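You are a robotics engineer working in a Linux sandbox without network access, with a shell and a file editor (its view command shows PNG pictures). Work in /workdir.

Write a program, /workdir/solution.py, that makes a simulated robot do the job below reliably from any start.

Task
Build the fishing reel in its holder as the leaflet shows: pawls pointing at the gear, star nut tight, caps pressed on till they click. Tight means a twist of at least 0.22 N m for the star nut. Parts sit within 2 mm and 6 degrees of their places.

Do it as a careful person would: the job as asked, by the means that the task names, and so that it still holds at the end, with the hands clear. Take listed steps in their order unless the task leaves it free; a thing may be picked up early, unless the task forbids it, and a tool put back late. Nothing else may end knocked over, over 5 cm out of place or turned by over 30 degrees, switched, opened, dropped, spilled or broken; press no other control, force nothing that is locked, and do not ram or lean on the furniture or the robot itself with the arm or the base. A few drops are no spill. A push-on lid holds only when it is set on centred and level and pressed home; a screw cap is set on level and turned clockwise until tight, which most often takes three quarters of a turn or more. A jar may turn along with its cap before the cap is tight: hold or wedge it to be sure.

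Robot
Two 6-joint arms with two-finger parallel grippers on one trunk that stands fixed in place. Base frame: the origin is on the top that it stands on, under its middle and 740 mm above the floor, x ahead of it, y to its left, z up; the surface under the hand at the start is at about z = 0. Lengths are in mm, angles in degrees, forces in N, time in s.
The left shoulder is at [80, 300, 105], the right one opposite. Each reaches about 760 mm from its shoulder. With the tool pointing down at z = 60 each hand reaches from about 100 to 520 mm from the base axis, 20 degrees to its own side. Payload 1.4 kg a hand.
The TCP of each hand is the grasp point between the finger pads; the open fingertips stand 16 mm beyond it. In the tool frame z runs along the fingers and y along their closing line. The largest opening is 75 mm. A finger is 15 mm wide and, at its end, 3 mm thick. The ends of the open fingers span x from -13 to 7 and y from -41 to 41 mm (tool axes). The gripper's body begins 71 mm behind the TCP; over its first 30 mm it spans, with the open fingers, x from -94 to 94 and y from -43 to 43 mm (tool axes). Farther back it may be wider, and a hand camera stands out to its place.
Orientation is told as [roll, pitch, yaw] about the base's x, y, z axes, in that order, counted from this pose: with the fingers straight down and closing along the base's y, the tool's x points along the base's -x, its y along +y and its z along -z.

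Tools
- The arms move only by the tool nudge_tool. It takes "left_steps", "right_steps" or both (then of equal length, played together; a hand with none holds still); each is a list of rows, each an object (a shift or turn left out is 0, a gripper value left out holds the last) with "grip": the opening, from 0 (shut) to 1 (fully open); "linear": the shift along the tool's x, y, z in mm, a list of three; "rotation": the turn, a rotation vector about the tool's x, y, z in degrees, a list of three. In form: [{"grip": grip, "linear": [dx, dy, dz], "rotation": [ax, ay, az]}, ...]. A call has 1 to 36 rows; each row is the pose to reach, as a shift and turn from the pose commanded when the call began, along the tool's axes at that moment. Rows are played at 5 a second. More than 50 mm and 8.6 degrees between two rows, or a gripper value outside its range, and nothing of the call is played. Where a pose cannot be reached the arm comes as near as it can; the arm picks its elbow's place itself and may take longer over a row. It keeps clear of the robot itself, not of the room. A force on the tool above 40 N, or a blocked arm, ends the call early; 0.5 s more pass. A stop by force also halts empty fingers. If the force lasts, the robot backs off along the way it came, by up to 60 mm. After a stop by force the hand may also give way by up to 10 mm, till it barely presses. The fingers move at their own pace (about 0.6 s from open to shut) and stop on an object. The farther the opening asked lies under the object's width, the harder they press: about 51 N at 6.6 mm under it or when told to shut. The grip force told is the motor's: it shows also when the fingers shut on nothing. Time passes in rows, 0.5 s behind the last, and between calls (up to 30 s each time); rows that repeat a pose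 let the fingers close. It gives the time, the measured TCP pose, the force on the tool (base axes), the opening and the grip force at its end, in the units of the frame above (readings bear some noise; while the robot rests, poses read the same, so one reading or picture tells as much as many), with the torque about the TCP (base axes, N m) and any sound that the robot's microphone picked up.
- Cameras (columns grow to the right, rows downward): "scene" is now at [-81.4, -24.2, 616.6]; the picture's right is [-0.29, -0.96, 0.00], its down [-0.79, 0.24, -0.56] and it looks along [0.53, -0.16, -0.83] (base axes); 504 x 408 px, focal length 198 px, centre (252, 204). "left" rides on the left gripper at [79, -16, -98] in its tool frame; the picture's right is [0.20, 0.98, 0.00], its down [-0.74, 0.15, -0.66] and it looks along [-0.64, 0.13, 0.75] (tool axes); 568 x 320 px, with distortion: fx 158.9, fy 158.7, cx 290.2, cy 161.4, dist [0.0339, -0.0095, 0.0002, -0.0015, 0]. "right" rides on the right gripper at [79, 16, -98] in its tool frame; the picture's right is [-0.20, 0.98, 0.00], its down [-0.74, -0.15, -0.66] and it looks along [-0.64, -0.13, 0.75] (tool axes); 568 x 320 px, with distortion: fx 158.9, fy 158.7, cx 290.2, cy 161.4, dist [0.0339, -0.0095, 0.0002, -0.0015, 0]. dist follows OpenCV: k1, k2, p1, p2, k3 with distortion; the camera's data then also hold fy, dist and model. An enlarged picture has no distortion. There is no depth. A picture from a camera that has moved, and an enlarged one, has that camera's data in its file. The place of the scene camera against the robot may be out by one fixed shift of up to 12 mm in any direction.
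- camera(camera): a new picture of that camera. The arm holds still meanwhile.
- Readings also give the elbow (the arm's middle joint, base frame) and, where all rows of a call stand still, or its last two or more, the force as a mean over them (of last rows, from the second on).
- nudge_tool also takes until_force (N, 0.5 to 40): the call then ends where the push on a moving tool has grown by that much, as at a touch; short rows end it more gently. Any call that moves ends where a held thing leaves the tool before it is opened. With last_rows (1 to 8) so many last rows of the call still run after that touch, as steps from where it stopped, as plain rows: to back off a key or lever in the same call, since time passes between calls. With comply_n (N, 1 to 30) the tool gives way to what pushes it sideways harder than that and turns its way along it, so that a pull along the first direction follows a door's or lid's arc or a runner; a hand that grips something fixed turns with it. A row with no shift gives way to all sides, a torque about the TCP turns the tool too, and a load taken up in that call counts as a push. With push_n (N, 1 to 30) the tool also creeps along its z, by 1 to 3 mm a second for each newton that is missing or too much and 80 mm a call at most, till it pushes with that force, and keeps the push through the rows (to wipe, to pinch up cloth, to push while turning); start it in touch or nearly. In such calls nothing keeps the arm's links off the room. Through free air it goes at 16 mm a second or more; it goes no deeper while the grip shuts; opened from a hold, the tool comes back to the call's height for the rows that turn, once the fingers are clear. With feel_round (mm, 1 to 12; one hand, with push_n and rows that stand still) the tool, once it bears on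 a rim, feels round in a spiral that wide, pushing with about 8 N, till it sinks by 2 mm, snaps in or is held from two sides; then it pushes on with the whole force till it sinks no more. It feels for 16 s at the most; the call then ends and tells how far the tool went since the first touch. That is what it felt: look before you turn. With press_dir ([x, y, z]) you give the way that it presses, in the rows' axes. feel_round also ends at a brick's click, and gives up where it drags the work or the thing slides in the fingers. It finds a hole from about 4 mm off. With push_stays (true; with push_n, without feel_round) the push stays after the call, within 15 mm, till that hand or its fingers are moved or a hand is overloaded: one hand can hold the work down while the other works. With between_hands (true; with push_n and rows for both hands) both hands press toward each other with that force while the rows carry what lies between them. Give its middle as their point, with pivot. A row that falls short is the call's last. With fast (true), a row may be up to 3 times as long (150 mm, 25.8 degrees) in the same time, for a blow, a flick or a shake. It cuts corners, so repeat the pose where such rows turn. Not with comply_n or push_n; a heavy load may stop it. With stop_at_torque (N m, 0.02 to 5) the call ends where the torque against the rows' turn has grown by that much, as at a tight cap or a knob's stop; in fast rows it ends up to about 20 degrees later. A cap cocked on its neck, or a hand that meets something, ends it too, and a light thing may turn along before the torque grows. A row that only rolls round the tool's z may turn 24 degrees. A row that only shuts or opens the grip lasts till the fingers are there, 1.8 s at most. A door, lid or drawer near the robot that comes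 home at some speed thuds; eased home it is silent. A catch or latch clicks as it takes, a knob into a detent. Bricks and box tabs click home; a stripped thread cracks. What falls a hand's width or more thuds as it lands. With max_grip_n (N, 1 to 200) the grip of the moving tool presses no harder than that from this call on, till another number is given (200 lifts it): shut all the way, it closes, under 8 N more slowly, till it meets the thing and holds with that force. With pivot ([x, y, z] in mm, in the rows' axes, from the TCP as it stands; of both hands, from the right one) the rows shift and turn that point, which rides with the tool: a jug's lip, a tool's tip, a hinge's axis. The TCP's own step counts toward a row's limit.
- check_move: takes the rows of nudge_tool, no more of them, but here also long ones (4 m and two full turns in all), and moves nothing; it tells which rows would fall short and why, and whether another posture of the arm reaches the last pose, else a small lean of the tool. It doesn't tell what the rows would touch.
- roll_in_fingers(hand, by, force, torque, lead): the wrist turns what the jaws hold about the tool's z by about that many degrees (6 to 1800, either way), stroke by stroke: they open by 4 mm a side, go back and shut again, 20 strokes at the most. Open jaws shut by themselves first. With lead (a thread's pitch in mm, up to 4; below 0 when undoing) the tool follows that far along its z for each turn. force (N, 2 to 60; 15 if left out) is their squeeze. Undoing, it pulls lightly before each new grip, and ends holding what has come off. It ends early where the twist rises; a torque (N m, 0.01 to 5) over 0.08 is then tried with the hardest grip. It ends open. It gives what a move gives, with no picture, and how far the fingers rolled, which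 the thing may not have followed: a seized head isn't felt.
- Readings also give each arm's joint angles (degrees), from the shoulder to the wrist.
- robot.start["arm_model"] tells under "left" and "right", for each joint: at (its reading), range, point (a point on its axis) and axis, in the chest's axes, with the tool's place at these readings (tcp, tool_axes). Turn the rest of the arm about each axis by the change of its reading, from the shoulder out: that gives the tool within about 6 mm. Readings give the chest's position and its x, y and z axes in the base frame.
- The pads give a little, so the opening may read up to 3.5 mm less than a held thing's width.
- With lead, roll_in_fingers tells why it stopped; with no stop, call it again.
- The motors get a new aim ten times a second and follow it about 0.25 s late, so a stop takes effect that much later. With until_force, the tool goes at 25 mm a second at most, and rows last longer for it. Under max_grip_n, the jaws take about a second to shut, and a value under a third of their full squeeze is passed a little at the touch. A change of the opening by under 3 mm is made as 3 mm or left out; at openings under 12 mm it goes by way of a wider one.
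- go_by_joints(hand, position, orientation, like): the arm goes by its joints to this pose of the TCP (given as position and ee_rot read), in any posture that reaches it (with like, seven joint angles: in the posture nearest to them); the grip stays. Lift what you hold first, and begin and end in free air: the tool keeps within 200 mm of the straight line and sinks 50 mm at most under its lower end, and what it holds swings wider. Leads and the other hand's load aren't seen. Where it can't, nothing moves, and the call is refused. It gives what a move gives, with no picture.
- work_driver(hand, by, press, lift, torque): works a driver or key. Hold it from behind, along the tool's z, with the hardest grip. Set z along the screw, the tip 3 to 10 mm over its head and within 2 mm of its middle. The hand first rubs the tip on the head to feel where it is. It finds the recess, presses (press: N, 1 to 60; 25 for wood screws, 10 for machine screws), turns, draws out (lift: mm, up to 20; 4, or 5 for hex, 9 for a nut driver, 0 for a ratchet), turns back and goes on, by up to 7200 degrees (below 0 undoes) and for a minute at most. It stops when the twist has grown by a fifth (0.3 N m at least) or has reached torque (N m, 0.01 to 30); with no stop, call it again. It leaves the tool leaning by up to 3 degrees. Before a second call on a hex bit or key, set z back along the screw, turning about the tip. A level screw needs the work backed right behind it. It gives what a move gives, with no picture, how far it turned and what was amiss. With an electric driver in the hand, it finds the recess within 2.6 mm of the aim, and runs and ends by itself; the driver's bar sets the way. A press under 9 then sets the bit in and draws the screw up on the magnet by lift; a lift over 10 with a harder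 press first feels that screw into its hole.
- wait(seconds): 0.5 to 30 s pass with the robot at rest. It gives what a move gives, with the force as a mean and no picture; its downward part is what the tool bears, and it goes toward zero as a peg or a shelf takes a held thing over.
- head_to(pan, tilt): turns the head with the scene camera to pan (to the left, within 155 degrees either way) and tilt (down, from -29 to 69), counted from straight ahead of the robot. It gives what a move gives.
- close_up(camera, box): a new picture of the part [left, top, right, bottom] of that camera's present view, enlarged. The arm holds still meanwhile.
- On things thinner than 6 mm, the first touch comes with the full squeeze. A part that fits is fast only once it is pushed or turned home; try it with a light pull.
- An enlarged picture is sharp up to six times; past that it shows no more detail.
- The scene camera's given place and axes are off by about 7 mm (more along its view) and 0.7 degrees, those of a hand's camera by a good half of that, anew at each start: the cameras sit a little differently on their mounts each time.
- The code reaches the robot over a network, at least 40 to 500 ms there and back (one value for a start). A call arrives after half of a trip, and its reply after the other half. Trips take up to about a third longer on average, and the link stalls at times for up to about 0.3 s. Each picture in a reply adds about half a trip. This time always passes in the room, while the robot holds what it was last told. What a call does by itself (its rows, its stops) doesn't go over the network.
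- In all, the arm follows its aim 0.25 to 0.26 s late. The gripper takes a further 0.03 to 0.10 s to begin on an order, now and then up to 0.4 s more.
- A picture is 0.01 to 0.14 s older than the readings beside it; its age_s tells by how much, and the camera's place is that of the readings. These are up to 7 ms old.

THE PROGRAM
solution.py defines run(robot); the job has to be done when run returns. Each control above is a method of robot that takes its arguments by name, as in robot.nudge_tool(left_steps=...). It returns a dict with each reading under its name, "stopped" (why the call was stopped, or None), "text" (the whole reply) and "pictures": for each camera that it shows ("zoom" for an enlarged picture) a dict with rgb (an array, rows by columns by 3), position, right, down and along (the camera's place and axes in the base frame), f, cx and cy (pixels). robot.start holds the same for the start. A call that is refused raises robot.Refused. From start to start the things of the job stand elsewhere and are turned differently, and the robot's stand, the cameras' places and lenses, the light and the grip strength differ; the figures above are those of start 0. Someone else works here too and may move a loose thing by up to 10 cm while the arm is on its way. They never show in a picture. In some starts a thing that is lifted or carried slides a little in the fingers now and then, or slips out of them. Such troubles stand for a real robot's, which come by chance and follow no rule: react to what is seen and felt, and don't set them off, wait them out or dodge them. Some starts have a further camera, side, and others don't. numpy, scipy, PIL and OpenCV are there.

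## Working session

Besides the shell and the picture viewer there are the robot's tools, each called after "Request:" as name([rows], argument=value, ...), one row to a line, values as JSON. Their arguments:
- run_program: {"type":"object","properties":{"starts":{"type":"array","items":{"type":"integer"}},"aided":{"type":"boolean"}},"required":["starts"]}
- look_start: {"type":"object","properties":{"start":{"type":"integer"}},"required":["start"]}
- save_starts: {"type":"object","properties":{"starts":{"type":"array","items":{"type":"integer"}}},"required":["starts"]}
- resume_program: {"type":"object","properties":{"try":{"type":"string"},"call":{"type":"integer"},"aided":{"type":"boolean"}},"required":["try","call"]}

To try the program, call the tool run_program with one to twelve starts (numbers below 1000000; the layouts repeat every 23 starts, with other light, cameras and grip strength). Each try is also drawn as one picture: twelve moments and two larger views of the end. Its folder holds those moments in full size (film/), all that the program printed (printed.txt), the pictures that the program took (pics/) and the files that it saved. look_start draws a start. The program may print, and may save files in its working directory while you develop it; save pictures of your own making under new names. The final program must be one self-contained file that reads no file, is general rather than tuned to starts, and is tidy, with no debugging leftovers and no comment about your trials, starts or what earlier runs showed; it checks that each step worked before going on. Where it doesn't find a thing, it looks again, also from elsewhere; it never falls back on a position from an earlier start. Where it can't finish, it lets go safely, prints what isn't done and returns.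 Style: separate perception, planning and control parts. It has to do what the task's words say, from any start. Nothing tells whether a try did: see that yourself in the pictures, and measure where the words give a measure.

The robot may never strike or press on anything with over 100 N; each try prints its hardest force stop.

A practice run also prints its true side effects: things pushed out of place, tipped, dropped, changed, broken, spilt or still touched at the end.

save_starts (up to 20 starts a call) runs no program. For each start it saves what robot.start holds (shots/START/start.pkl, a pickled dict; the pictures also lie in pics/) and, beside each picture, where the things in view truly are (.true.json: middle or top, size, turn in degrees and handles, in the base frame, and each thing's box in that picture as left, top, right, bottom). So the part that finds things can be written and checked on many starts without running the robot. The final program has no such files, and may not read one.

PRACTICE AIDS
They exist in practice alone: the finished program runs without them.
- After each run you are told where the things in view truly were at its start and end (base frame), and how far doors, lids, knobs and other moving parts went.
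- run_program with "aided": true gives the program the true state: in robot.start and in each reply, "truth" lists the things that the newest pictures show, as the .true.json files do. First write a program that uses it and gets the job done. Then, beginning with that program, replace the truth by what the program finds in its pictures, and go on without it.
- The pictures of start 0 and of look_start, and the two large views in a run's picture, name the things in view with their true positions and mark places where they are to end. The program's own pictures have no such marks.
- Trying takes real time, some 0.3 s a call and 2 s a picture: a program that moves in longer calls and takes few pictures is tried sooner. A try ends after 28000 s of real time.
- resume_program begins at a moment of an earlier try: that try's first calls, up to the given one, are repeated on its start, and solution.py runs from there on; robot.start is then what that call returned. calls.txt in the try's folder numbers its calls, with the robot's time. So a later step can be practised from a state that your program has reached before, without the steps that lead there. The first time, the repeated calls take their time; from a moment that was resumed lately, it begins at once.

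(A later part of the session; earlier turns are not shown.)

```bash
cd /workdir && cat src/55_planning.py
```

```text
# ======================================================================================================
# Planning: how each part is held, where it goes, and how the arm gets there
# ======================================================================================================

PARKED, ASIDE = (100, 300, 215, 26), (0, 200, 205, 26)
OFF_MAST, OFF_SHOULDER, OFF_OTHER_ARM = 10.0, 14.0, 26.0
UPRIGHT_LEANS = (10, 17, 3, 24, -8)
LEANS = UPRIGHT_LEANS + (31, 38, 44)
LONG_LEANS = LEANS + (47, 50, 54, 58, 62, 66, 70)
DRAWN = (PAWL, GEAR, BEARING, PRESSURE_PLATE, SLEEVE, NUT, SPINDLE_CAP, HANDLE, HANDLE_CAP)
ALL_WAYS = tuple(range(0, 360, 15))


class Hold:
    """A way to hold a kind: the hand's directions in the part's frame, the part's width between the fingers,
    the height of the fingertips' lowest corner on it, and the height of what they can touch first, if anything."""

    def __init__(self, ways, width, height=0.0, floor=0.0, force=200.0):
        self.ways, self.width, self.height, self.floor, self.force = ways, width, height, floor, force

    def clearance(self, kind):
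        """How far above its grip the hand is clear of the part."""
        return kind.shape.height - self.height + 10

    def tool(self, way, lean):
        """The tool's pose in the part's frame."""
        axes = tool_axes(way, lean)
        tips = 0.06 * lean * heading(way) + (self.height + 6.4 * abs(math.sin(math.radians(lean)))) * UP
        return Pose(tips - FINGERTIP * axes[:, 2], axes)


HOLDS = {
    PLATE: [Hold(ALL_WAYS, 12, 45, None), Hold(ALL_WAYS, 12, 60, None)],
    PAWL: [Hold(tuple(half + k for half in (0, 180) for k in (-24, -12, 0, 12, 24)), 14.8, 3.0)],
    GEAR: [Hold(tuple(11.25 + 22.5 * k for k in range(16)), 36.3)],
    BEARING: [Hold(ALL_WAYS, 24, 0.8)],
    SPOOL: [Hold(ALL_WAYS, 35.8, 23.65, 23.65)],
    WASHER: [Hold(ALL_WAYS, 34, -2.0, None, 12.0), Hold(ALL_WAYS, 34, force=12.0)],
    PRESSURE_PLATE: [Hold(ALL_WAYS, 34)],
    SLEEVE: [Hold(ALL_WAYS, 20)],
    NUT: [Hold(tuple(range(30, 360, 60)), 44, 1.5)],
    SPINDLE_CAP: [Hold(ALL_WAYS, 19, 1.5)],
    HANDLE: [Hold(ALL_WAYS, 18, 9, None), Hold(ALL_WAYS, 18, 16, None)],
    HANDLE_CAP: [Hold(ALL_WAYS, 16, 1.5)],
    GUARD: [Hold((0, 180), 11.8, 28, None), Hold((90, 270), 45.6, 30, None)],
}
SPANNER_HOLD = Hold(tuple(range(0, 360, 60)), 38, -1.5)
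PRESSING_GAPS = {PLATE: 0, PAWL: 10, GEAR: 17, BEARING: 16, SPOOL: 28, WASHER: 20, PRESSURE_PLATE: 20, SLEEVE: 15.5,
                 SPINDLE_CAP: 0, HANDLE: 11.5, HANDLE_CAP: 0, GUARD: 0}


class Seat:
    """A part's place on another thing. The part goes straight down onto it from the entry height,
    and may be let go up to the drop above it. A firm seat is a push fit."""

    def __init__(self, kind, base, x, y, z, entry, yaw=0.0, drop=0.0, firm=False):
        self.kind, self.base, self.pose = kind, base, Pose.upright(x, y, z, yaw)
        self.rise, self.drop, self.firm = entry - z, drop, firm


SEATS = [
    Seat(PLATE, HOLDER, 0, 0, HOLDER_TOP, 30),
    Seat(PAWL, PLATE, PAWL_PIN, 0, 5.8, PAWL_PIN_TOP, 180, drop=2),
    Seat(PAWL, PLATE, -PAWL_PIN, 0, 5.8, PAWL_PIN_TOP, drop=2),
    Seat(GEAR, PLATE, 0, 0, 7.0, SPINDLE_TOP, drop=24),
    Seat(BEARING, PLATE, 0, 0, 16.0, SPINDLE_TOP, drop=12, firm=True),
    Seat(SPOOL, PLATE, 0, 0, 18.0, SPINDLE_TOP, 20),
    Seat(BEARING, PLATE, 0, 0, 46.0, SPINDLE_TOP, drop=12, firm=True),
    Seat(WASHER, PLATE, 0, 0, 54.0, SPINDLE_TOP, drop=7),
    Seat(PRESSURE_PLATE, PLATE, 0, 0, 57.0, SPINDLE_TOP, drop=3),
    Seat(SLEEVE, PLATE, 0, 0, 65.0, SPINDLE_TOP, drop=3),
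    Seat(NUT, PLATE, 0, 0, 77.0, SPINDLE_TOP),
    Seat(SPINDLE_CAP, PLATE, 0, 0, 90.3, SPINDLE_TOP, firm=True),
    Seat(HANDLE, SPOOL, HANDLE_PIN, 0, 23.65, HANDLE_PIN_TOP, drop=3),
    Seat(HANDLE, SPOOL, -HANDLE_PIN, 0, 23.65, HANDLE_PIN_TOP, drop=3),
    Seat(HANDLE_CAP, SPOOL, HANDLE_PIN, 0, 49.0, HANDLE_PIN_TOP, firm=True),
    Seat(HANDLE_CAP, SPOOL, -HANDLE_PIN, 0, 49.0, HANDLE_PIN_TOP, firm=True),
    Seat(GUARD, PLATE, 0, GUARD_PINS, 4.6, GUARD_PIN_TOP),
]
STEPS = SEATS[:5] + SEATS[1:3] + SEATS[5:]  # the pawls are checked once more before the spool hides them
CLICKING = (SPINDLE_CAP, HANDLE_CAP)


class Grasp:
    """A hold with one direction and lean: the part's pose in the tool's frame, and the room on each side of it."""

    def __init__(self, hold, way, lean, spare=6.0):
        self.hold, self.way, self.lean, self.spare = hold, way, lean, spare
        self.part = hold.tool(way, lean).inverse()

    @property
    def opening(self):
        return self.hold.width + 2 * self.spare


class Room:
    """The free room for one arm, among the things of the scene, the robot's mast and the rods of its other arm."""

    def __init__(self, scene, posture, other_arm, but=()):
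        self.posture = posture
        shapes = [thing.placed for thing in scene.things if thing.state != HELD and thing not in but]
        self.points = np.concatenate([pose(shape.cloud) for shape, pose in shapes] + [scene.clutter] + FEET.solids[0].cloud(6.0))
        self.tree = cKDTree(self.points)
        self.rods = [(MAST.solids[0], OFF_MAST)] + [(other_arm[0], OFF_SHOULDER)]
        self.rods += [(rod, OFF_OTHER_ARM) for rod in other_arm[1:]]

    def around_hand(self, tool, gap, above=-FAR, load=None):
        """The distance from the hand, and from its load, to the nearest point above some height."""
        points = self.points[self.tree.query_ball_point(tool((-10, 0, -45)), 150)]
        points = points[points[:, 2] > above]
        least = tool(camera_shape(self.posture.linkage.sign).corners)[:, 2].min()
        least = min(least, tool(hand_shape(round(gap)).pieces[-1])[:, 2].min())
        if len(points):
            local = tool.inverse()(points)
            shapes = [(hand_shape(round(gap)), local), (camera_shape(self.posture.linkage.sign), local)]
            shapes += [(load[0], load[1].inverse()(local))] if load else []
            least = min([least] + [shape.distances(inner).min() for shape, inner in shapes])
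        return float(least)

    def around_arm(self, joints):
        rods = self.posture.linkage.links(joints + self.posture.errors[:6])
        least = min(min(rod.a[2], rod.b[2]) - rod.radius for rod in rods)
        for rod in rods:
            near = self.tree.query_ball_point((rod.a + rod.b) / 2, norm(rod.b - rod.a) / 2 + rod.radius + 20)
            least = min([least] + ([rod.distances(self.points[near]).min()] if near else []))
        return float(least)

    def off_robot(self, joints, gap=30.0, load=None):
        """How much farther the arm is from the rest of the robot, and from refused poses, than it has to be."""
        linkage = self.posture.linkage
        links, tool = linkage.links(joints), linkage.tool(joints)
        hand = tool(hand_points(linkage.sign, 10 * round(gap / 10)))
        if load:
            hand = np.concatenate([hand, (tool @ load[1])(load[0].corners[::3])])
        points = np.concatenate([hand] + [link.a + shares(7) * (link.b - link.a) for link in links])
        radii = np.repeat([0.0] + [link.radius for link in links], [len(hand)] + [7] * len(links))
        gaps = [(rod.distances(points) - radii).min() - margin for rod, margin in self.rods]
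        gaps += [rod.distances(hand).min() - OFF_SHOULDER for rod in (Capsule(flat(linkage.base), linkage.base, 45), links[0])]
        gaps += [norm(tool.p - pose.p) + 2 * tool.turn_to(pose) - 20 for pose in self.posture.shunned]
        return float(min(gaps))

    def around(self, joints, gap, load=None):
        tool = self.posture.tool_at(joints)
        lowest = min(lowest_point(hand_shape(round(gap)), tool)[2], lowest_point(load[0], tool @ load[1])[2] if load else FAR)
        return min(self.around_hand(tool, gap, load=load), self.around_arm(joints), self.off_robot(joints, gap, load), lowest)

    def effort(self, tool, least_room=3.0):
        """How awkward a pose is for the arm; infinite where it can't be taken."""
        joints, room = self.posture.nearest_joints(tool)
        apart = self.off_robot(joints) if room >= least_room else -FAR
        if apart < 0:
            return math.inf
        return max(0.0, 10 - room) / 4 + abs(joints[4]) / 40 + (joints[5] / 100) ** 2 + max(0.0, 30 - apart) / 8

    def tightness(self, tool, gap, wanted, least):
        """How cramped it is for a hand that comes straight down to a pose; infinite where it doesn't fit."""
        room = self.around_hand(tool, gap, lowest_point(hand_shape(round(gap)), tool)[2] + wanted / 2)
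        if room < least or self.around_arm(self.posture.nearest_joints(tool)[0]) < 3:
            return math.inf
        return 3 * max(0.0, wanted - room) / wanted

    def route(self, goal, gap, load=None):
        """Joint angles to pass on the way to a goal, as low as is safe, or None if no way is free."""
        start, linkage = self.posture.read, self.posture.linkage
        ends = [(self.posture.tool_at(joints), self.around(joints, gap, load)) for joints in (start, goal)]

        def leaving(joints, height, drawn_in):
            tool = self.posture.tool_at(joints)
            lifted = tool.raised(max(0.0, height - tool.p[2]))
            inward = max(0.0, linkage.reach_to(tool.p) - 220) * heading(linkage.direction_to(tool.p))
            way = [joints] + [self.posture.nearest_joints(pose)[0] for pose in (lifted, lifted.shifted(-inward))[:1 + (drawn_in == 1)]]
            return way + [linkage.station(joints[0] * linkage.sign, 175, max(height, 205), 26)] * (drawn_in == 2)

        def spare_room(path, bar):
            worst = FAR
            for a, b in zip(path, path[1:]):
                steps = 1 + int(norm(linkage.tool(a).p - linkage.tool(b).p) / 20 + np.abs(b - a).max() / 8)
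                for joints in np.linspace(a, b, steps + 1)[1:]:
                    place = self.posture.tool_at(joints).p
                    needed = min([16.0] + [room - 2 + 0.3 * norm(place - tool.p) for tool, room in ends])
                    worst = min(worst, self.around(joints, gap, load) - needed)
                    if worst < bar:
                        return worst
            return worst

        best, most = None, -9.0
        for tucked, height, *drawn_in in itertools.product((False, True), (0, 70, 100, 135, 170, 210, 260), range(3), range(3)):
            if tucked != (2 in drawn_in):
                continue
            path = leaving(start, height, drawn_in[0]) + leaving(goal, height, drawn_in[1])[::-1]
            room = spare_room(path, most)
            if room > most:
                best, most = [b for a, b in zip(path, path[1:]) if np.abs(b - a).max() > 0.01], room
            if most >= 0:
                break
        return best


def lowest_point(shape, pose):
    corners = pose(shape.corners)
    return corners[corners[:, 2].argmin()]


def grasps_of(room, thing, leans):
    """The grasps that an arm can take on a thing as it stands, each with its cost, the best first."""
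    found = []
    for rank, hold in enumerate(HOLDS[thing.kind]):
        for way, lean in itertools.product(hold.ways, leans if thing.pose.p[2] + hold.height > -1 else ()):
            tool = thing.pose @ hold.tool(way, lean)
            cost = rank + abs(lean - 10) / 12 + room.effort(tool) + 0.3 * room.effort(tool.raised(hold.clearance(thing.kind)), 0.5)
            if cost < math.inf and thing.kind.shape.distances(hold.tool(way, lean)(fingertips(hold.width + 2))).min() > -0.5:
                found.append((cost, Grasp(hold, way, lean)))
    return sorted(found, key=lambda item: item[0])


def fingertips(gap):
    return np.concatenate([piece for piece in hand_shape(round(gap)).pieces[:-2]])


def crowding(room, thing, grasp):
    """How cramped a grasp is. The fingers open less wide where that helps."""
    options = []
    for spare in (6.0, 3.5):
        cost = room.tightness(thing.pose @ grasp.part.inverse(), grasp.hold.width + 2 * spare, min(spare, 5.0), 1.5)
        options.append((cost + (6 - spare) / 2, spare))
        if cost == 0:
            break
    cost, grasp.spare = min(options)
    return cost


def first_grasp(room, thing):
    """The best of all grasps on a thing that have room, or None."""
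    return next((grasp for _, grasp in grasps_of(room, thing, LONG_LEANS) if crowding(room, thing, grasp) < math.inf), None)


class Setting:
    """How a held part is set down: its pose there, and how far above that the hand has to let go."""

    def __init__(self, turn, short, cost):
        self.turn, self.short, self.cost = turn, short, cost


def settings_of(room, kind, grasp, place, rise, drop, known=None, turns=None):
    """The best way to set a held part straight down on a place from some height, or None."""
    known = {} if known is None else known
    period = kind.period or 15
    options = []
    for turn in np.arange(0, 360, period) if turns is None else turns:
        key = (round(grasp.way + turn) % 360, grasp.lean, grasp.hold)
        if key not in known:
            tool = place @ Pose(R=rot_z(turn)) @ grasp.part.inverse()
            known[key] = (0.0, 0.5 * room.effort(tool) + room.effort(tool.raised(rise + 8)))
            if known[key][1] < math.inf:
                shorts = np.linspace(0, drop, 1 + min(int(drop / 2), 5))
                costs = [short / 10 + max(room.tightness(tool.raised(short), grasp.hold.width + wider, 5.0, 1.5)
                                          for wider in (0, 7)) for short in shorts]
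                known[key] = (shorts[np.argmin(costs)], known[key][1] + min(costs))
        options.append(Setting(turn, *known[key]))
    best = min(options, key=lambda setting: setting.cost)
    return best if best.cost < math.inf else None


def plan_move(room, thing, place, rise, drop, leans=LEANS, turns=None):
    """The best grasp that lets an arm take a thing and set it on a place: cost and grasp, or None."""
    best, known = None, {}
    for cost, grasp in grasps_of(room, thing, leans):
        if best and cost + 0.5 > best[0]:
            break
        setting = settings_of(room, thing.kind, grasp, place, rise, drop, known, turns)
        if setting and (best is None or cost + setting.cost < best[0]):
            cost += setting.cost + crowding(room, thing, grasp)
            if cost < (best[0] if best else math.inf):
                best = (cost, grasp)
    return best


def plan_press(room, kind, place, rise):
    """The tool's pose with its fingertips on top of a part in its place, or None."""
    height, options = min(kind.shape.height, 36.0) if kind is SPOOL else kind.shape.height, []
    for way, lean in itertools.product(ALL_WAYS, LEANS):
        tool = place @ Hold((), 0, height).tool(way, lean).shifted(0.17 * np.sign(lean) * min(abs(lean), 24) * heading(way))
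        options.append((abs(lean - 3) / 12 + room.effort(tool) + room.effort(tool.raised(rise)), tool))
    for cost, tool in sorted(options, key=lambda option: option[0]):
        if cost < math.inf and room.tightness(tool, PRESSING_GAPS[kind] + 3, 5.0, 1.5) < math.inf:
            return tool
    return None


class Stroke:
    """A pose of the shut hand on a thing, told from the thing's foot, and the shift that draws the thing along."""

    def __init__(self, style, tool, shift):
        self.style, self.tool, self.shift = style, tool, shift

    def poses(self, thing):
        return [self.tool.shifted(thing.pose.p + share * self.shift) for share in (0, 0.5, 1)]


def plan_stroke(room, thing, farthest=45.0, failed=()):
    """How an arm can draw a far thing nearer, or None. The hand lies on its side, with the fingertips behind
    the thing or in its bore. Styles of stroke that have failed are put last."""
    shape, linkage, options = thing.kind.shape, room.posture.linkage, []
    tips = fingertips(0)[fingertips(0)[:, 2] > 0]
    styles = {(shape.radius + 3, 90): 0, (shape.radius + 3, 66): 1.5, (3, 66): 2, (0, 66): 3, (3, 90): 5, (-3, 90): 7}
    for turn, lean, sign, style in itertools.product((0, -12, 12, -24, 24, -36, 36), range(40, 75, 2), (1, -1), styles):
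        direction = linkage.direction_to(thing.pose.p) + turn
        axes = tool_axes(direction, lean, sign * style[1])
        corners = tips @ axes.T
        lowest = corners[corners[:, 2] < corners[:, 2].min() + 0.3].mean(0)
        tool = Pose(style[0] * heading(direction) + (shape.height - 1) * UP - lowest, axes)
        cost = room.effort(tool.shifted(thing.pose.p)) + lean / 12 + styles[style] + 4 * failed.count(style)
        if cost < math.inf:
            options += [(cost + 2 / share, Stroke(style, tool, -share * farthest * heading(direction))) for share in (1, 0.5)]
    for least, (_, stroke) in itertools.product((6.0, 1.5), sorted(options, key=lambda option: option[0])):
        load = (shape, stroke.poses(thing)[0].inverse() @ thing.pose)
        if all(room.around_hand(tool, 0, load=load) > least and room.around_arm(room.posture.nearest_joints(tool)[0]) > 3
               and room.effort(tool) < math.inf for tool in stroke.poses(thing)):
            return stroke
    return None


def free_swing(room, tool, about, gap):
    """How far the hand can turn clockwise about an upright axis."""
    for angle in range(0, 220, 10):
        turned = tool.turned(rot_z(-angle), about)
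        if room.effort(turned) + room.effort(turned.raised(12), 1.0) == math.inf or room.tightness(turned.raised(8), gap, 5.0, 1.5) == math.inf:
            return angle - 10
    return 210


def spanner_grasp(room, nut):
    """The grasp from which a hand can turn the nut farthest: that angle, and the grasp."""
    grasps = [Grasp(SPANNER_HOLD, way, 0) for way in SPANNER_HOLD.ways]
    swings = [(free_swing(room, nut.pose @ grasp.part.inverse(), nut.pose.p, 62), grasp) for grasp in grasps]
    return max(swings, key=lambda swing: swing[0])


def viewpoint(room, point, distance, hidden=lambda eye: 0.0, gap=50.0):
    """Joint angles from which the hand's camera looks down on a point from about some distance, or None.

    A function tells which share of what is to be seen is hidden from a camera's place.
    """
    linkage = room.posture.linkage
    options = []
    offsets = (35, 75), (55, 110), (85, 145), (130, 150), (190, 170), (260, 200)
    for turn, lean, (back, height) in itertools.product((0, -25, 25, -50, 50, -80, 80, -110, 110), (5, 20, 35, 50), offsets):
        direction = linkage.direction_to(point) + turn
        tool = Pose(point - back * heading(direction) + height * UP, tool_axes(direction, lean))
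        cost = room.effort(tool) + lean / 25 + abs(math.hypot(back, height) - distance) / 30
        options.append((cost + (8 * hidden(tool(lens_of(linkage.sign))) if cost < math.inf else 0), tool))
    for cost, tool in sorted(options, key=lambda option: option[0]):
        joints = room.posture.nearest_joints(tool)[0]
        if cost < math.inf and min(room.around_hand(tool, gap), room.around_arm(joints), 12 + room.off_robot(joints, gap)) > 22:
            return joints
    return None


def with_twins(kind, turns):
    """Some turns of a kind, with all those after which it looks the same."""
    return [turn + twin for turn in turns for twin in np.arange(0, 360, kind.period or 15)]


def free_spots(scene, thing, linkage, goal, reach=320.0, away_from=None):
    """Places on the bare table with room around them, at about some reach of an arm; the handiest first."""
    taken = ~ndimage.binary_closing(scene.bare, iterations=2) | scene.unknown
    for shape, pose in [(FEET, Pose())] + [other.placed for other in scene.things if other.state != HELD]:
        taken |= (shape.distances(pose.inverse()(CELLS.reshape(-1, 3))) < 6).reshape(taken.shape)
    room = CELL * ndimage.distance_transform_edt(~taken) - thing.kind.shape.radius

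    def distances(point):
        return np.linalg.norm(CELLS - flat(point), axis=2)

    fitter = np.array([linkage.base[0], math.copysign(linkage.base[1], goal[1]), 0])
    cost = np.maximum(np.abs(distances(linkage.base) - reach) - 70, 0) + np.maximum(distances(fitter) - 450, 0)
    cost += 3 * np.maximum(55 - room, 0) + 0.1 * distances(goal) + 3 * np.maximum(170 - CELLS[..., 0], 0)
    if away_from is not None:
        cost += 4 * np.maximum(300 - distances(away_from), 0)
    cost[room < 8] = math.inf
    spots = []
    while len(spots) < 10 and cost.min() < 600:
        spots.append(CELLS.reshape(-1, 3)[cost.argmin()])
        cost[distances(spots[-1]) < 45] = math.inf
    return spots
```

```bash
cd /workdir && cat src/70_job.py
```

```text
# ======================================================================================================
# Control: the steps of the job
# ======================================================================================================

WORST_PLAN = 9.0
EASY_REACH, SHORTEST_STROKE_REACH = 640.0, 450.0
TABLE_DROP = 8.0
LIGHT_PUSH, FIRM_PUSH = 3.0, 27.0
SLIDING = (0.7, 0.3, 4.0), (0.7, 6.0, 4.0)
SEEKING = (0, 0), (0, 0), (1.3, 0), (-1.3, 0), (0, 1.3), (0, -1.3), (2.6, 0), (-2.6, 0)
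FREE_TWIST, TIGHT_TWIST = 0.14, 0.42


class Stuck(Exception):
    """The job can't go on."""


class Bench:
    """The robot at the table: looking, travelling, taking things up and setting them down."""

    def __init__(self, robot):
        self.robot = robot
        self.scene = Scene()
        self.arms = [Arm(robot, side) for side in SIDES]
        self.overhead = Camera(robot, "scene")
        self.has_head = "head pan, tilt" in robot.start
        self.last_places = {}
        self.taken_from = None

    def other(self, arm):
        return self.arms[1 - self.arms.index(arm)]

    def room(self, arm, but=()):
        """The room that an arm has once the other is parked."""
        other = self.other(arm).linkage
        return Room(self.scene, arm.posture, other.bulk(other.station(*PARKED)), but)

    def go(self, arm, joints, opening=None):
        """Parks the other arm, and takes an arm to joint readings."""
        other = self.other(arm)
        if np.abs(other.posture.read - other.linkage.station(*PARKED)).max() > 6:
            self.park(other)
        self.travel(arm, joints, opening)

    def park(self, arm, station=PARKED):
        self.travel(arm, arm.linkage.station(*station))

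    def travel(self, arm, joints, opening=None):
        """Takes an arm to joint readings by a free way."""
        other = self.other(arm)
        room = Room(self.scene, arm.posture, other.linkage.bulk(other.posture.read))
        load = (arm.load.kind.shape, arm.grasp.part) if arm.load else None
        path = room.route(joints, arm.gap if opening is None else opening, load)
        if path is None:
            arm.posture.shun(joints)
            raise Trouble("no free way for the arm")
        arm.travel(path, opening, 30.0 if load else 42.0)

    def start(self):
        """Looks over the table with the arms as they stand and with the arms drawn aside."""
        calibrated = [arm.eye.calibrate() for arm in self.arms]
        self.survey()
        for arm, done in zip(self.arms, calibrated):
            if done:
                arm.eye.look_round(self.scene, flat(arm.tool.p) * [0.9, 0.7, 0], 250.0)
            lifted = Pose(flat(arm.tool.p) + max(arm.tool.p[2], 180) * UP, rot_y(-20) @ arm.tool.R)
            arm.travel([arm.posture.nearest_joints(lifted)[0], arm.linkage.station(*ASIDE)])
            arm.aim_known = False
            done = done or arm.eye.calibrate()
            arm.travel([arm.linkage.station(*PARKED)])
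            if not (done or arm.eye.calibrate()):
                raise Stuck("the fingertips don't show in the hand's camera")
        self.survey()

    def find_holder(self):
        for _ in range(4):
            self.search(HOLDER)
            with contextlib.suppress(Trouble):
                return self.confirm(self.handiest_arm(self.scene.one(HOLDER)), self.scene.one(HOLDER))
        raise Stuck("the holder doesn't show")

    def handiest_arm(self, thing):
        """The nearer arm, unless only the other one can take a thing."""
        def can_take(arm):
            return thing.kind in HOLDS and first_grasp(self.room(arm), thing) is not None

        arms = sorted(self.arms, key=lambda arm: arm.linkage.reach_to(thing.pose.p))
        return next(filter(can_take, arms), arms[0])

    def survey(self):
        cells = CELLS[::3, ::3].reshape(-1, 3)
        cells = cells[within_reach(cells)]
        blockers = [(MAST, Pose())] + [blocker for arm in self.arms for blocker in arm.posture.blockers()]
        for pan in (-30, 30) if self.has_head else (0,):
            if self.has_head:
                self.robot.head_to(pan=pan, tilt=57)
                pose = camera_pose(self.robot.camera(camera="scene")["pictures"]["scene"])
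                pictures = self.overhead.take(pose, cells[cells[:, 1] * np.sign(pan) > -200], 4.5)
            else:
                pictures = self.overhead.take(self.overhead.told, cells, 6.0)
            head = [] if self.has_head else [(HEAD, Pose())]
            self.scene.survey(View.stitched(pictures, camera_pose(pictures[0]), blockers + head))

    def inspect(self, arm, point, reach=70.0):
        """Goes to look at a place from near by; returns the things that were seen there."""
        joints = viewpoint(self.room(arm), point, reach)
        if joints is None:
            raise Trouble("no place to look from")
        self.go(arm, joints, 50.0)
        return arm.eye.look_round(self.scene, flat(point), reach)

    def search(self, kind):
        """Looks for a loose thing of a kind till one is known for sure; after all looks the likeliest has to do."""
        for _ in self.looks(kind):
            if any(thing.merit >= SURE for thing in self.scene.loose(kind)):
                return
        if not self.scene.loose(kind):
            raise Stuck(f"no {kind.name} is to be seen")
        self.scene.loose(kind)[0].merits[kind] = SURE

    def looks(self, kind):
        """Looks where a kind was last, at what might be it, and all over the table; pauses after each look."""
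        visited = []

        def second_looks():
            for thing in self.scene.might_be(kind):
                if all(norm(thing.pose.p - place) > 30 for place in visited):
                    visited.append(thing.pose.p)
                    thing.merits[thing.kind] = min(thing.merit, SURE - 0.05)
                    yield self.glance(thing.middle, 70.0)

        yield
        if kind in self.last_places:
            yield self.glance(self.last_places.pop(kind))
        yield from second_looks()
        for _ in range(2):
            self.scene.searched[:] = False
            for station in (PARKED, ASIDE):
                for arm in self.arms:
                    self.park(arm, station)
                yield self.survey()
            yield from second_looks()
            while (point := self.scene.least_searched()) is not None:
                self.scene.searched |= np.linalg.norm(CELLS - point, axis=2) < 130
                yield self.glance(point)
                yield from second_looks()

    def glance(self, point, reach=170.0):
        for arm in sorted(self.arms, key=lambda arm: abs(arm.linkage.reach_to(point) - 350)):
            with contextlib.suppress(Trouble):
                return self.inspect(arm, point, reach)

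    def confirm(self, arm, thing):
        """Goes to look at a thing from near by, and returns it as it is found there."""
        reach = 70.0 + thing.kind.shape.radius / 2
        seen = self.inspect(arm if viewpoint(self.room(arm), thing.middle, reach) is not None else self.other(arm), thing.middle, reach)
        seen = [other for other in self.scene.loose(thing.kind) if other in seen and other.merit >= SURE]
        if not seen:
            self.forget(thing)
            raise Trouble(f"the {thing.kind.name} isn't where it was")
        return min(seen, key=lambda other: norm(other.pose.p - thing.pose.p))

    def sight(self, arm, thing, zoom=4.0, **options):
        """Finds a known thing again from where the hand is."""
        view = arm.eye.view(thing.middle + min(thing.kind.shape.radius + 6, 60) * round_directions(8), zoom)
        others = [other.placed for other in self.scene.near(thing.pose.p, 100, [thing]) if other.kind is not LEAFLET]
        others += [(arm.load.kind.shape, arm.load.pose)] if arm.load else []
        return view and arm.eye.insist(view, thing, others, **options)

    def pick(self, arm, thing, grasp):
        """Takes a thing up and finds how it sits in the fingers."""
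        hold, shape = grasp.hold, thing.kind.shape
        zoom = 4.5 if shape.radius < 30 else 2.5
        above = hold.clearance(thing.kind)
        near = min(above, 40.0) - 6
        self.go(arm, arm.posture.nearest_joints((thing.pose @ grasp.part.inverse()).raised(above))[0], grasp.opening)
        for height, lower, play in ((above, near, 3.0), (near, 4.0, 1.0)):
            if not self.sight(arm, thing, zoom, play=play):
                raise Trouble(f"the {thing.kind.name} isn't where it was")
            target = thing.pose @ grasp.part.inverse()
            arm.settle(target.raised(height), within=grasp.spare / 2, tries=2)
            arm.slide(target.raised(lower))
        touched = hold.floor is not None and arm.touch_down(target.raised(hold.floor - hold.height))
        if touched:
            arm.posture.felt(lowest_point(hand_shape(round(arm.gap)), arm.tool), thing.pose.p[2] + hold.floor)
        if not touched or hold.height > hold.floor:
            arm.settle(target, within=1.0, tries=2)
        else:
            arm.relax()
        arm.close(hold.force)
        if not -4.5 < arm.gap - hold.width < 2.5:
            arm.open(grasp.opening)
            arm.slide(arm.tool.raised(above))
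            raise Trouble(f"the fingers missed the {thing.kind.name}")
        part = arm.tool.inverse() @ thing.pose
        part = part.turned(turn_onto(part.axis, part.axis * [1, 0, 1]), part((0, 0, hold.height + 4)))
        grasp.part = part.shifted([0, -part((0, 0, hold.height + 4))[1], 0])
        arm.load, arm.grasp, thing.state, self.taken_from = thing, grasp, HELD, thing.pose.p
        arm.slide(arm.tool.raised(12))
        self.check_load(arm, (1.5, 0.4, 0.4 if touched else 0.9), (0.7, 0.7, 5))

    def check_load(self, arm, shift=(0.3, 0.15, 0.15), turn=(0.3, 0.3, 1.0), view=None):
        """Looks how the load sits in the fingers now."""
        kind, grasp = arm.load.kind, arm.grasp
        view = view or self.grip_view(arm)
        others = [(other.kind.shape, arm.tool.inverse() @ other.pose) for other in self.scene.near(arm.tool.p, 50)]
        fit, slid = (arm.eye.held(view, kind, grasp.part, *doubt, others) for doubt in ((shift, turn), SLIDING))
        if slid.score > max(fit.score + 0.12, 0.3):
            grasp.part = slid.pose
        elif fit.score > 0.2:
            grasp.part = fit.pose
        arm.load.pose = arm.tool @ grasp.part

    def grip_view(self, arm):
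        shape = arm.load.kind.shape
        return arm.eye.view(arm.tool([(0, 0, FINGERTIP)]), 4.0 if shape.radius < 30 else 2.0)

    def forget(self, thing):
        """Gives up the idea of where a thing is; it will be looked for around there first."""
        self.scene.things = [other for other in self.scene.things if other is not thing]
        self.last_places[thing.kind] = flat(thing.pose.p)

    def put_aside(self, arm):
        """Sets the load down on some free place, or where it was taken from if that is better for it."""
        spots = free_spots(self.scene, arm.load, arm.linkage, arm.load.pose.p)
        spots.insert(0 if arm.load.kind is WASHER else len(spots), self.taken_from)
        for spot in spots:
            if settings_of(self.room(arm), arm.load.kind, arm.grasp, Pose(spot), 10, TABLE_DROP, turns=ALL_WAYS):
                return self.set_down(arm, Pose(spot), ALL_WAYS)
        raise Stuck(f"there is no free place for the {arm.load.kind.name}")

    def carry_to(self, arm, thing, spots, suits=lambda pose: True):
        """Sets a thing down on the first of some spots where that can be done, turned so that it suits."""
        room = self.room(arm)
        if first_grasp(room, thing) is None:
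            return False
        for spot in spots:
            turns = with_twins(thing.kind, [turn for turn in thing.kind.yaws(45) if suits(Pose(spot, rot_z(turn)))])
            plan = turns and plan_move(room, thing, Pose(spot), 10, 0, LONG_LEANS, turns)
            if plan:
                self.pick(arm, thing, plan[1])
                self.set_down(arm, Pose(spot), turns)
                return True
        return False

    def draw_in(self, arm, thing, within):
        """Draws a thing over the table to within some reach, stroke by stroke; tells whether there was a stroke."""
        failed = []
        for count in range(8):
            reach = arm.linkage.reach_to(thing.pose.p)
            length = min(reach - within + 20, 45.0)
            stroke = thing.kind in DRAWN and reach > within and plan_stroke(self.room(arm, [thing]), thing, length, failed)
            if not stroke:
                return count > 0
            self.go(arm, arm.posture.nearest_joints(stroke.poses(thing)[0].raised(22))[0], 0.0)
            for height in (14, 7):
                if not self.sight(arm, thing, 3.5):
                    raise Trouble(f"the {thing.kind.name} isn't where it was")
                arm.settle(stroke.poses(thing)[0].raised(height), within=1.5, tries=2)
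            for tool in stroke.poses(thing)[::2]:
                arm.slide(tool, 5.0, free=False, push=LIGHT_PUSH)
            arm.slide(arm.tool.raised(20), free=False)
            thing.pose, thing.unsure = thing.pose.shifted(0.6 * stroke.shift), 12.0
            if not self.sight(arm, thing, 3.0, yaw_play=15.0):
                break
            if arm.linkage.reach_to(thing.pose.p) > reach - 6:
                failed.append(stroke.style)
        return True

    def in_the_way(self, arm, thing):
        """The loose thing that most keeps a hand from taking or drawing a thing, or None."""
        loose = [other for other in self.scene.near(thing.pose.p, 260, [thing]) if other.state == LOOSE and other.kind is not WASHER]
        grasp = first_grasp(self.room(arm, loose), thing)
        stroke = None if grasp else plan_stroke(self.room(arm, loose + [thing]), thing)
        tools = [thing.pose @ grasp.part.inverse()] if grasp else stroke.poses(thing) if stroke else []
        shapes = hand_shape(round(grasp.opening) if grasp else 0), camera_shape(arm.linkage.sign)

        def distance(other):
            points = other.pose(other.kind.shape.cloud)
            return min([FAR] + [shape.distances(tool.inverse()(points)).min() for tool in tools for shape in shapes])

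        return min((other for other in loose if distance(other) < 25), key=distance, default=None)

    def make_handy(self, arm, thing, goal, suits=lambda pose: True, away_from=None, depth=0):
        """Takes one step toward having a thing where it suits: draws it in, carries it, or clears its neighbour away.

        Tells whether there was such a step.
        """
        def spots(reach):
            return free_spots(self.scene, thing, arm.linkage, goal, reach, away_from)[:6]

        reach = arm.linkage.reach_to(thing.pose.p)
        if (self.draw_in(arm, thing, EASY_REACH) or self.carry_to(arm, thing, spots(320), suits)
                or reach > 590 and self.carry_to(arm, thing, spots(480))
                or first_grasp(self.room(arm), thing) is None and self.draw_in(arm, thing, max(reach - 25, SHORTEST_STROKE_REACH))):
< truncated lines 297-345 >
...     return min(plans, key=lambda plan: plan[1], default=None)

    def fetch(self, seat):
        """Gets a part for a seat into a hand that can fit it; a hand that leans far has to do only where no other can."""
        for leans in (LEANS,) if seat.kind is WASHER else (UPRIGHT_LEANS, LEANS):
            for _ in range(8):
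                self.search(seat.kind)
                known = self.scene.loose(seat.kind)[:seat.kind.count]
                plans = {thing: self.best_plan(thing, seat, leans) for thing in known if thing.merit > 0.8 * known[0].merit}
                thing = min(plans, key=lambda thing: plans[thing][1] if plans[thing] else WORST_PLAN)
                arm = plans[thing][0] if plans[thing] else self.handiest_arm(thing)
                thing = self.confirm(arm, thing)
                plan = self.best_plan(thing, seat, leans)
                if plan and plan[0] is arm:
                    self.pick(arm, thing, plan[2])
                    return arm
                if not plan and not self.make_handy(arm, thing, self.seat_pose(seat).p,
                                                    lambda pose: self.best_plan(Thing(seat.kind, pose), seat, leans)):
                    break
        raise Trouble(f"the {seat.kind.name} can't be brought to its place")

    def sight_seat(self, arm, seat):
        """Looks at the load, the holder and the thing that carries the seat."""
        holder, base = self.scene.one(HOLDER), self.scene.one(seat.base)
        near = arm.eye.view(arm.tool([(0, 0, FINGERTIP)]), 4.0 if seat.kind.shape.radius < 30 else 2.0)
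        views = (arm.eye.view([holder.middle - ahead * unit(flat(arm.tool.R[:, 0]))], 1.8) for ahead in (0, 60, 120))
        wide = next(filter(None, views), None)
        if wide is None:
            raise Trouble("the holder is out of sight")
        if arm.load:
            self.check_load(arm, view=near)
            for view in (near, wide):
                view.blockers.append((arm.load.kind.shape, arm.grasp.part))
        fitted = [thing for thing in self.scene.things if thing.state == FITTED]
        found = arm.eye.insist(wide, holder, [thing.placed for thing in fitted], 0.25, play=holder.unsure / 2, yaw_play=0.5)
        holder.unsure = 0.4
        if base is not holder:
            others = [thing.placed for thing in fitted if thing is not base]
            found = arm.eye.follow(wide, base, others, 0.2, 0.7, 2.0) or found
            found = arm.eye.follow(near, base, others, 0.2, 0.7, 1.0) or found
        if not found:
            raise Trouble(f"the {base.kind.name} doesn't show")

    def insert(self, arm, seat):
        """Brings the load over its seat, lines it up by sight and lowers it."""
        kind = arm.load.kind
        setting = settings_of(self.room(arm), kind, arm.grasp, self.seat_pose(seat), seat.rise, seat.drop)
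        if setting is None:
            raise Trouble(f"the {kind.name} has to be taken anew")

        def tool(height):
            return (self.seat_pose(seat) @ Pose(R=rot_z(setting.turn))).raised(height) @ arm.grasp.part.inverse()

        over = HOLDER_TOP + SPINDLE_TOP - self.seat_pose(seat).p[2] if seat.base is not HOLDER else seat.rise
        self.go(arm, arm.posture.nearest_joints(tool(over + 15))[0])
        if over > seat.rise:
            self.sight_seat(arm, seat)
            arm.settle(tool(over + 8), within=2.5, tries=1)
            arm.slide(tool(seat.rise + 12), 15.0)
        arm.clicks = 0
        for attempt, (ahead, aside) in enumerate(SEEKING):
            for height in (7, 2.5) if attempt == 0 else (2.5,):
                self.sight_seat(arm, seat)
                arm.slide(tool(seat.rise + height))
            self.sight_seat(arm, seat)
            trial = flat(arm.tool.R @ [ahead, aside, 0])
            arm.settle(tool(seat.rise + 2).shifted(trial), arm.grasp.part.p)
            depth = max(seat.rise - 7, setting.short - 1)
            arm.slide(tool(depth).shifted(trial), 3.0, free=False)
            if kind is NUT or self.height_over(arm, seat) < seat.rise - 3.5:
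                break
            arm.slide(tool(seat.rise + 4), free=False)
        else:
            raise Trouble(f"the {kind.name} won't go on")
        self.fitted[seat] = arm.load
        if kind is NUT:
            return arm.press(arm.tool.raised(-10), 5.0)
        lowered = arm.lower(tool(setting.short))
        if seat.firm:
            arm.press(tool(setting.short), FIRM_PUSH, 0.0 if setting.short else 8.0)
        elif not setting.short or not lowered and self.height_over(arm, seat) > seat.drop + 3:
            arm.press(tool(setting.short), LIGHT_PUSH if self.height_over(arm, seat) < 3 else FIRM_PUSH / 2)
        arm.relax()
        thing = arm.load
        self.let_go(arm, FITTED, self.seat_pose(seat).p[2] + max(seat.rise, kind.shape.height + setting.short))
        thing.pose, thing.unsure = self.seat_pose(seat) @ Pose(R=rot_z(setting.turn)), 1.0

    def see_home(self, arm, seat):
        """Looks whether a part sits on its seat, and presses it down while it doesn't."""
        thing = self.fitted[seat]
        for tries_left in (2, 1, 0):
            off = self.measure(arm, seat)
            home = off.p[2] < 4.5 and arm.clicks if seat.kind in CLICKING else off.p[2] < (1.3 if seat.firm else 2.5)
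            straight = seat.kind is not PAWL or abs(off.yaw) < 3
            if home and straight or not tries_left:
                break
            if home:
                self.straighten(arm, seat, off.yaw)
            else:
                self.press_home(arm, seat, thing)
        if not home and (off.p[2] > 3.5 or seat.kind in CLICKING):
            raise Stuck(f"the {seat.kind.name} doesn't go home")
        thing.pose = Pose(self.seat_pose(seat).p, thing.pose.R)

    def straighten(self, arm, seat, turned):
        """Grips a pawl on its pin and turns it back."""
        pawl = self.fitted[seat]
        pawl.pose = Pose(self.seat_pose(seat).p + 1.5 * UP, pawl.pose.R)
        plan = plan_move(self.room(arm, [pawl]), pawl, self.seat_pose(seat).raised(1.5), 0, 0)
        if plan:
            grasp = plan[1]
            tool = pawl.pose @ grasp.part.inverse()
            self.go(arm, arm.posture.nearest_joints(tool.raised(14))[0], grasp.opening)
            self.sight_seat(arm, seat)
            tool = Pose(self.seat_pose(seat).p + 1.5 * UP, pawl.pose.R) @ grasp.part.inverse()
            for height in (8, 0):
                arm.settle(tool.raised(height), within=0.6)
            arm.close(200.0)
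            arm.slide(arm.tool.turned(rot_z(-turned), self.seat_pose(seat).p), free=False)
            arm.open(grasp.opening)
            arm.slide(arm.tool.raised(14))

    def press_home(self, arm, seat, thing):
        """Presses on a part from above with the fingertips."""
        place = Pose(self.seat_pose(seat).p, thing.pose.R)
        clear = max(seat.rise - seat.kind.shape.height, seat.drop, thing.pose.p[2] - place.p[2]) + 8
        tool = plan_press(self.room(arm, [thing]), seat.kind, place, clear)
        if tool is None:
            raise Stuck(f"the {seat.kind.name} can't be pressed home")
        self.go(arm, arm.posture.nearest_joints(tool.raised(clear))[0], PRESSING_GAPS[seat.kind])
        self.sight_seat(arm, seat)
        arm.settle(tool.raised(clear - 4), within=0.8)
        arm.lower(tool)
        arm.press(tool, FIRM_PUSH if seat.firm else FIRM_PUSH / 2, 8.0)
        arm.relax()
        arm.slide(tool.raised(clear), 12.0)

    def measure(self, arm, seat):
        """Looks how a part sits, from elsewhere if need be; returns its pose in its seat's frame."""
        thing = self.fitted[seat]
        place = Pose(self.seat_pose(seat).p, thing.pose.R)
        others = [other.placed for other in self.scene.things if other.state == FITTED and other is not thing]

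        def hidden(eye):
            return hidden_share(thing.kind.shape, place, eye, others)

        for distance in (None, 70.0, 120.0):
            joints = distance and viewpoint(self.room(arm), thing.middle, distance, hidden)
            if joints is not None:
                self.go(arm, joints, 50.0)
            if distance or hidden(arm.tool(arm.eye.mount.p)) < 0.5:
                self.sight_seat(arm, seat)
                fit = arm.eye.seated(thing.kind, Pose(self.seat_pose(seat).p, place.R), seat.rise + 2, others)
                if fit.score > 0.3:
                    thing.pose = Pose(flat(self.seat_pose(seat).p) + fit.pose.p[2] * UP, rot_z(fit.pose.yaw))
                    return self.seat_pose(seat).inverse() @ fit.pose
        self.forget(self.fitted.pop(seat))
        raise Trouble(f"the {seat.kind.name} isn't on its seat")

    def height_over(self, arm, seat):
        return arm.load.pose.p[2] - self.seat_pose(seat).p[2]

    def screw_on(self, arm, seat):
        """Turns the nut stroke by stroke, till it is tight in two grips."""
        nut = self.fitted[seat]
        for _ in range(40):
            if not arm.load:
                arm = self.fitter = max(self.arms, key=lambda one: spanner_grasp(self.room(one), nut)[0] + 40 * (one is arm))
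                self.grip_nut(arm, seat, nut)
            self.tight_grips = self.tight_grips + 1 if self.stroke(arm, seat) else 0
            arm.relax()
            nut.pose, nut.state = Pose(flat(self.seat_pose(seat).p) + nut.pose.p[2] * UP, rot_z(nut.pose.yaw)), FITTED
            arm.load = None
            arm.open(62)
            if self.tight_grips == 2:
                self.scene.one(SPOOL).turned = True
                arm.slide(arm.tool.raised(35), 12.0)
                if self.measure(arm, seat).p[2] > 2.5:
                    raise Stuck("the star nut jams on the thread")
                return
        raise Stuck("the star nut doesn't get tight")

    def stroke(self, arm, seat):
        """Turns the nut as far as the wrist allows, by short steps once it resists; tells whether it got tight."""
        axis = self.seat_pose(seat).p
        tool = Pose(flat(axis) + (arm.load.pose.p[2] - 1) * UP, rot_z(arm.load.pose.yaw)) @ arm.grasp.part.inverse()
        left, twists = free_swing(self.room(arm), tool, axis, arm.gap), [0.0, 0.0]
        arm.slide(tool, free=False, push=5.0)
        while left > 0 and min(twists[-2:]) < TIGHT_TWIST and twists[-1] < 1.5 * TIGHT_TWIST:
            snug = self.twist > FREE_TWIST
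            step = min(left, 3 if snug else 24 if self.height_over(arm, seat) < 2.5 else 75)
            tool = tool.raised(arm.tool.p[2] - 0.3 - tool.p[2])
            if not arm.swing(tool, axis, -step, 5.0, **{} if snug else {"stop_at_torque": 0.3}):
                self.twist = TIGHT_TWIST
                return False
            tool, left = tool.turned(rot_z(-step), axis), left - step
            twists.append(arm.twist)
            self.twist = max(arm.twist, 0.9 * self.twist)
        return twists[-1] >= TIGHT_TWIST

    def grip_nut(self, arm, seat, nut):
        """Swings the open hand back over the nut, and grips it across its points."""
        for _ in range(3):
            axis, yaw = nut.pose.p, nut.pose.yaw
            grasp = spanner_grasp(self.room(arm), nut)[1]
            above = (nut.pose @ grasp.part.inverse()).raised(6)
            if norm(flat(arm.tool.p - axis)) > 15:
                self.go(arm, arm.posture.nearest_joints(above.raised(30))[0], 62)
            angle = arm.posture.read[5] - arm.posture.nearest_joints(above)[0][5]
            arm.slide(above.turned(rot_z(-angle), axis), opening=62)
            arm.swing(above.turned(rot_z(-angle), axis), axis, angle)
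            self.measure(arm, seat)
            nut.pose = Pose(nut.pose.p, rot_z(yaw + wrap(nut.pose.yaw - yaw, NUT.period)))
            if abs(wrap(nut.pose.yaw - yaw)) < 8 and norm(flat(arm.tool.p - axis)) < 15:
                break
        else:
            raise Trouble("the star nut can't be gripped")
        arm.slide(nut.pose @ grasp.part.inverse(), opening=52)
        arm.settle(nut.pose @ grasp.part.inverse(), within=0.8, tries=2)
        arm.close(200.0)
        part = arm.tool.inverse() @ nut.pose
        grasp.part = part.shifted([0, -part.p[1], 0])
        arm.load, arm.grasp, nut.state = nut, grasp, HELD

    def fit(self, seat):
        """Fits one part, and begins again where a step goes wrong."""
        slipped = False
        for arm in self.arms:
            arm.posture.shunned.clear()
        for _ in range(12):
            try:
                for arm in [arm for arm in self.arms if arm.load]:
                    self.recover(arm, seat, slipped)
                if seat not in self.fitted:
                    self.fitter = self.fetch(seat)
                    self.insert(self.fitter, seat)
                return (self.screw_on if seat.kind is NUT else self.see_home)(self.fitter, seat)
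            except Trouble as trouble:
                print("Once more:", trouble)
                slipped = isinstance(trouble, Slip)
        raise Stuck(f"the {seat.kind.name} isn't fitted")

    def recover(self, arm, seat, slipped):
        """Frees a hand after a trouble. A part that slipped out right over its seat may be on it."""
        thing, place = arm.load, self.seat_pose(seat)
        over_seat = thing.kind is seat.kind and norm(flat(thing.pose.p - place.p)) < 6
        if slipped or seat in self.fitted:
            arm.load = None
            if over_seat:
                height = np.clip(thing.pose.p[2] - place.p[2], 0, seat.rise)
                self.fitted[seat], thing.state, thing.pose = thing, FITTED, Pose(place.p + height * UP, rot_z(thing.pose.yaw))
            else:
                self.forget(thing)
            arm.open(arm.grasp.hold.width + 7)
        arm.slide(arm.tool.raised(max(place.p[2] + seat.rise + 12 - thing.pose.p[2], 12) if over_seat else 12), free=False)
        if arm.load:
            self.put_aside(arm)

    def finish(self):
        """Sets down what is still in a hand, right below it if nowhere else, and draws the arms aside."""
        for arm in sorted(self.arms, key=lambda arm: arm.load is None):
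            for step in (self.put_aside, self.put_aside, self.put_under):
                with contextlib.suppress(Trouble, Stuck):
                    if arm.load:
                        step(arm)
            with contextlib.suppress(Trouble):
                self.park(arm)

    def put_under(self, arm):
        arm.lower(arm.tool.raised(-arm.load.pose.p[2]))
        arm.relax()
        self.let_go(arm, LOOSE, arm.load.pose.p[2] + arm.load.kind.shape.height)


def run(robot):
    builder, done = Builder(robot), 0
    try:
        builder.start()
        builder.find_holder()
        for seat in STEPS:
            builder.fit(seat)
            done = max(done, SEATS.index(seat) + 1)
        print("The reel is built.")
    except (Stuck, Trouble) as reason:
        print(f"Stopped: {reason}. Not done:", ", ".join(seat.kind.name for seat in SEATS[done:]))
    finally:
        builder.finish()
```

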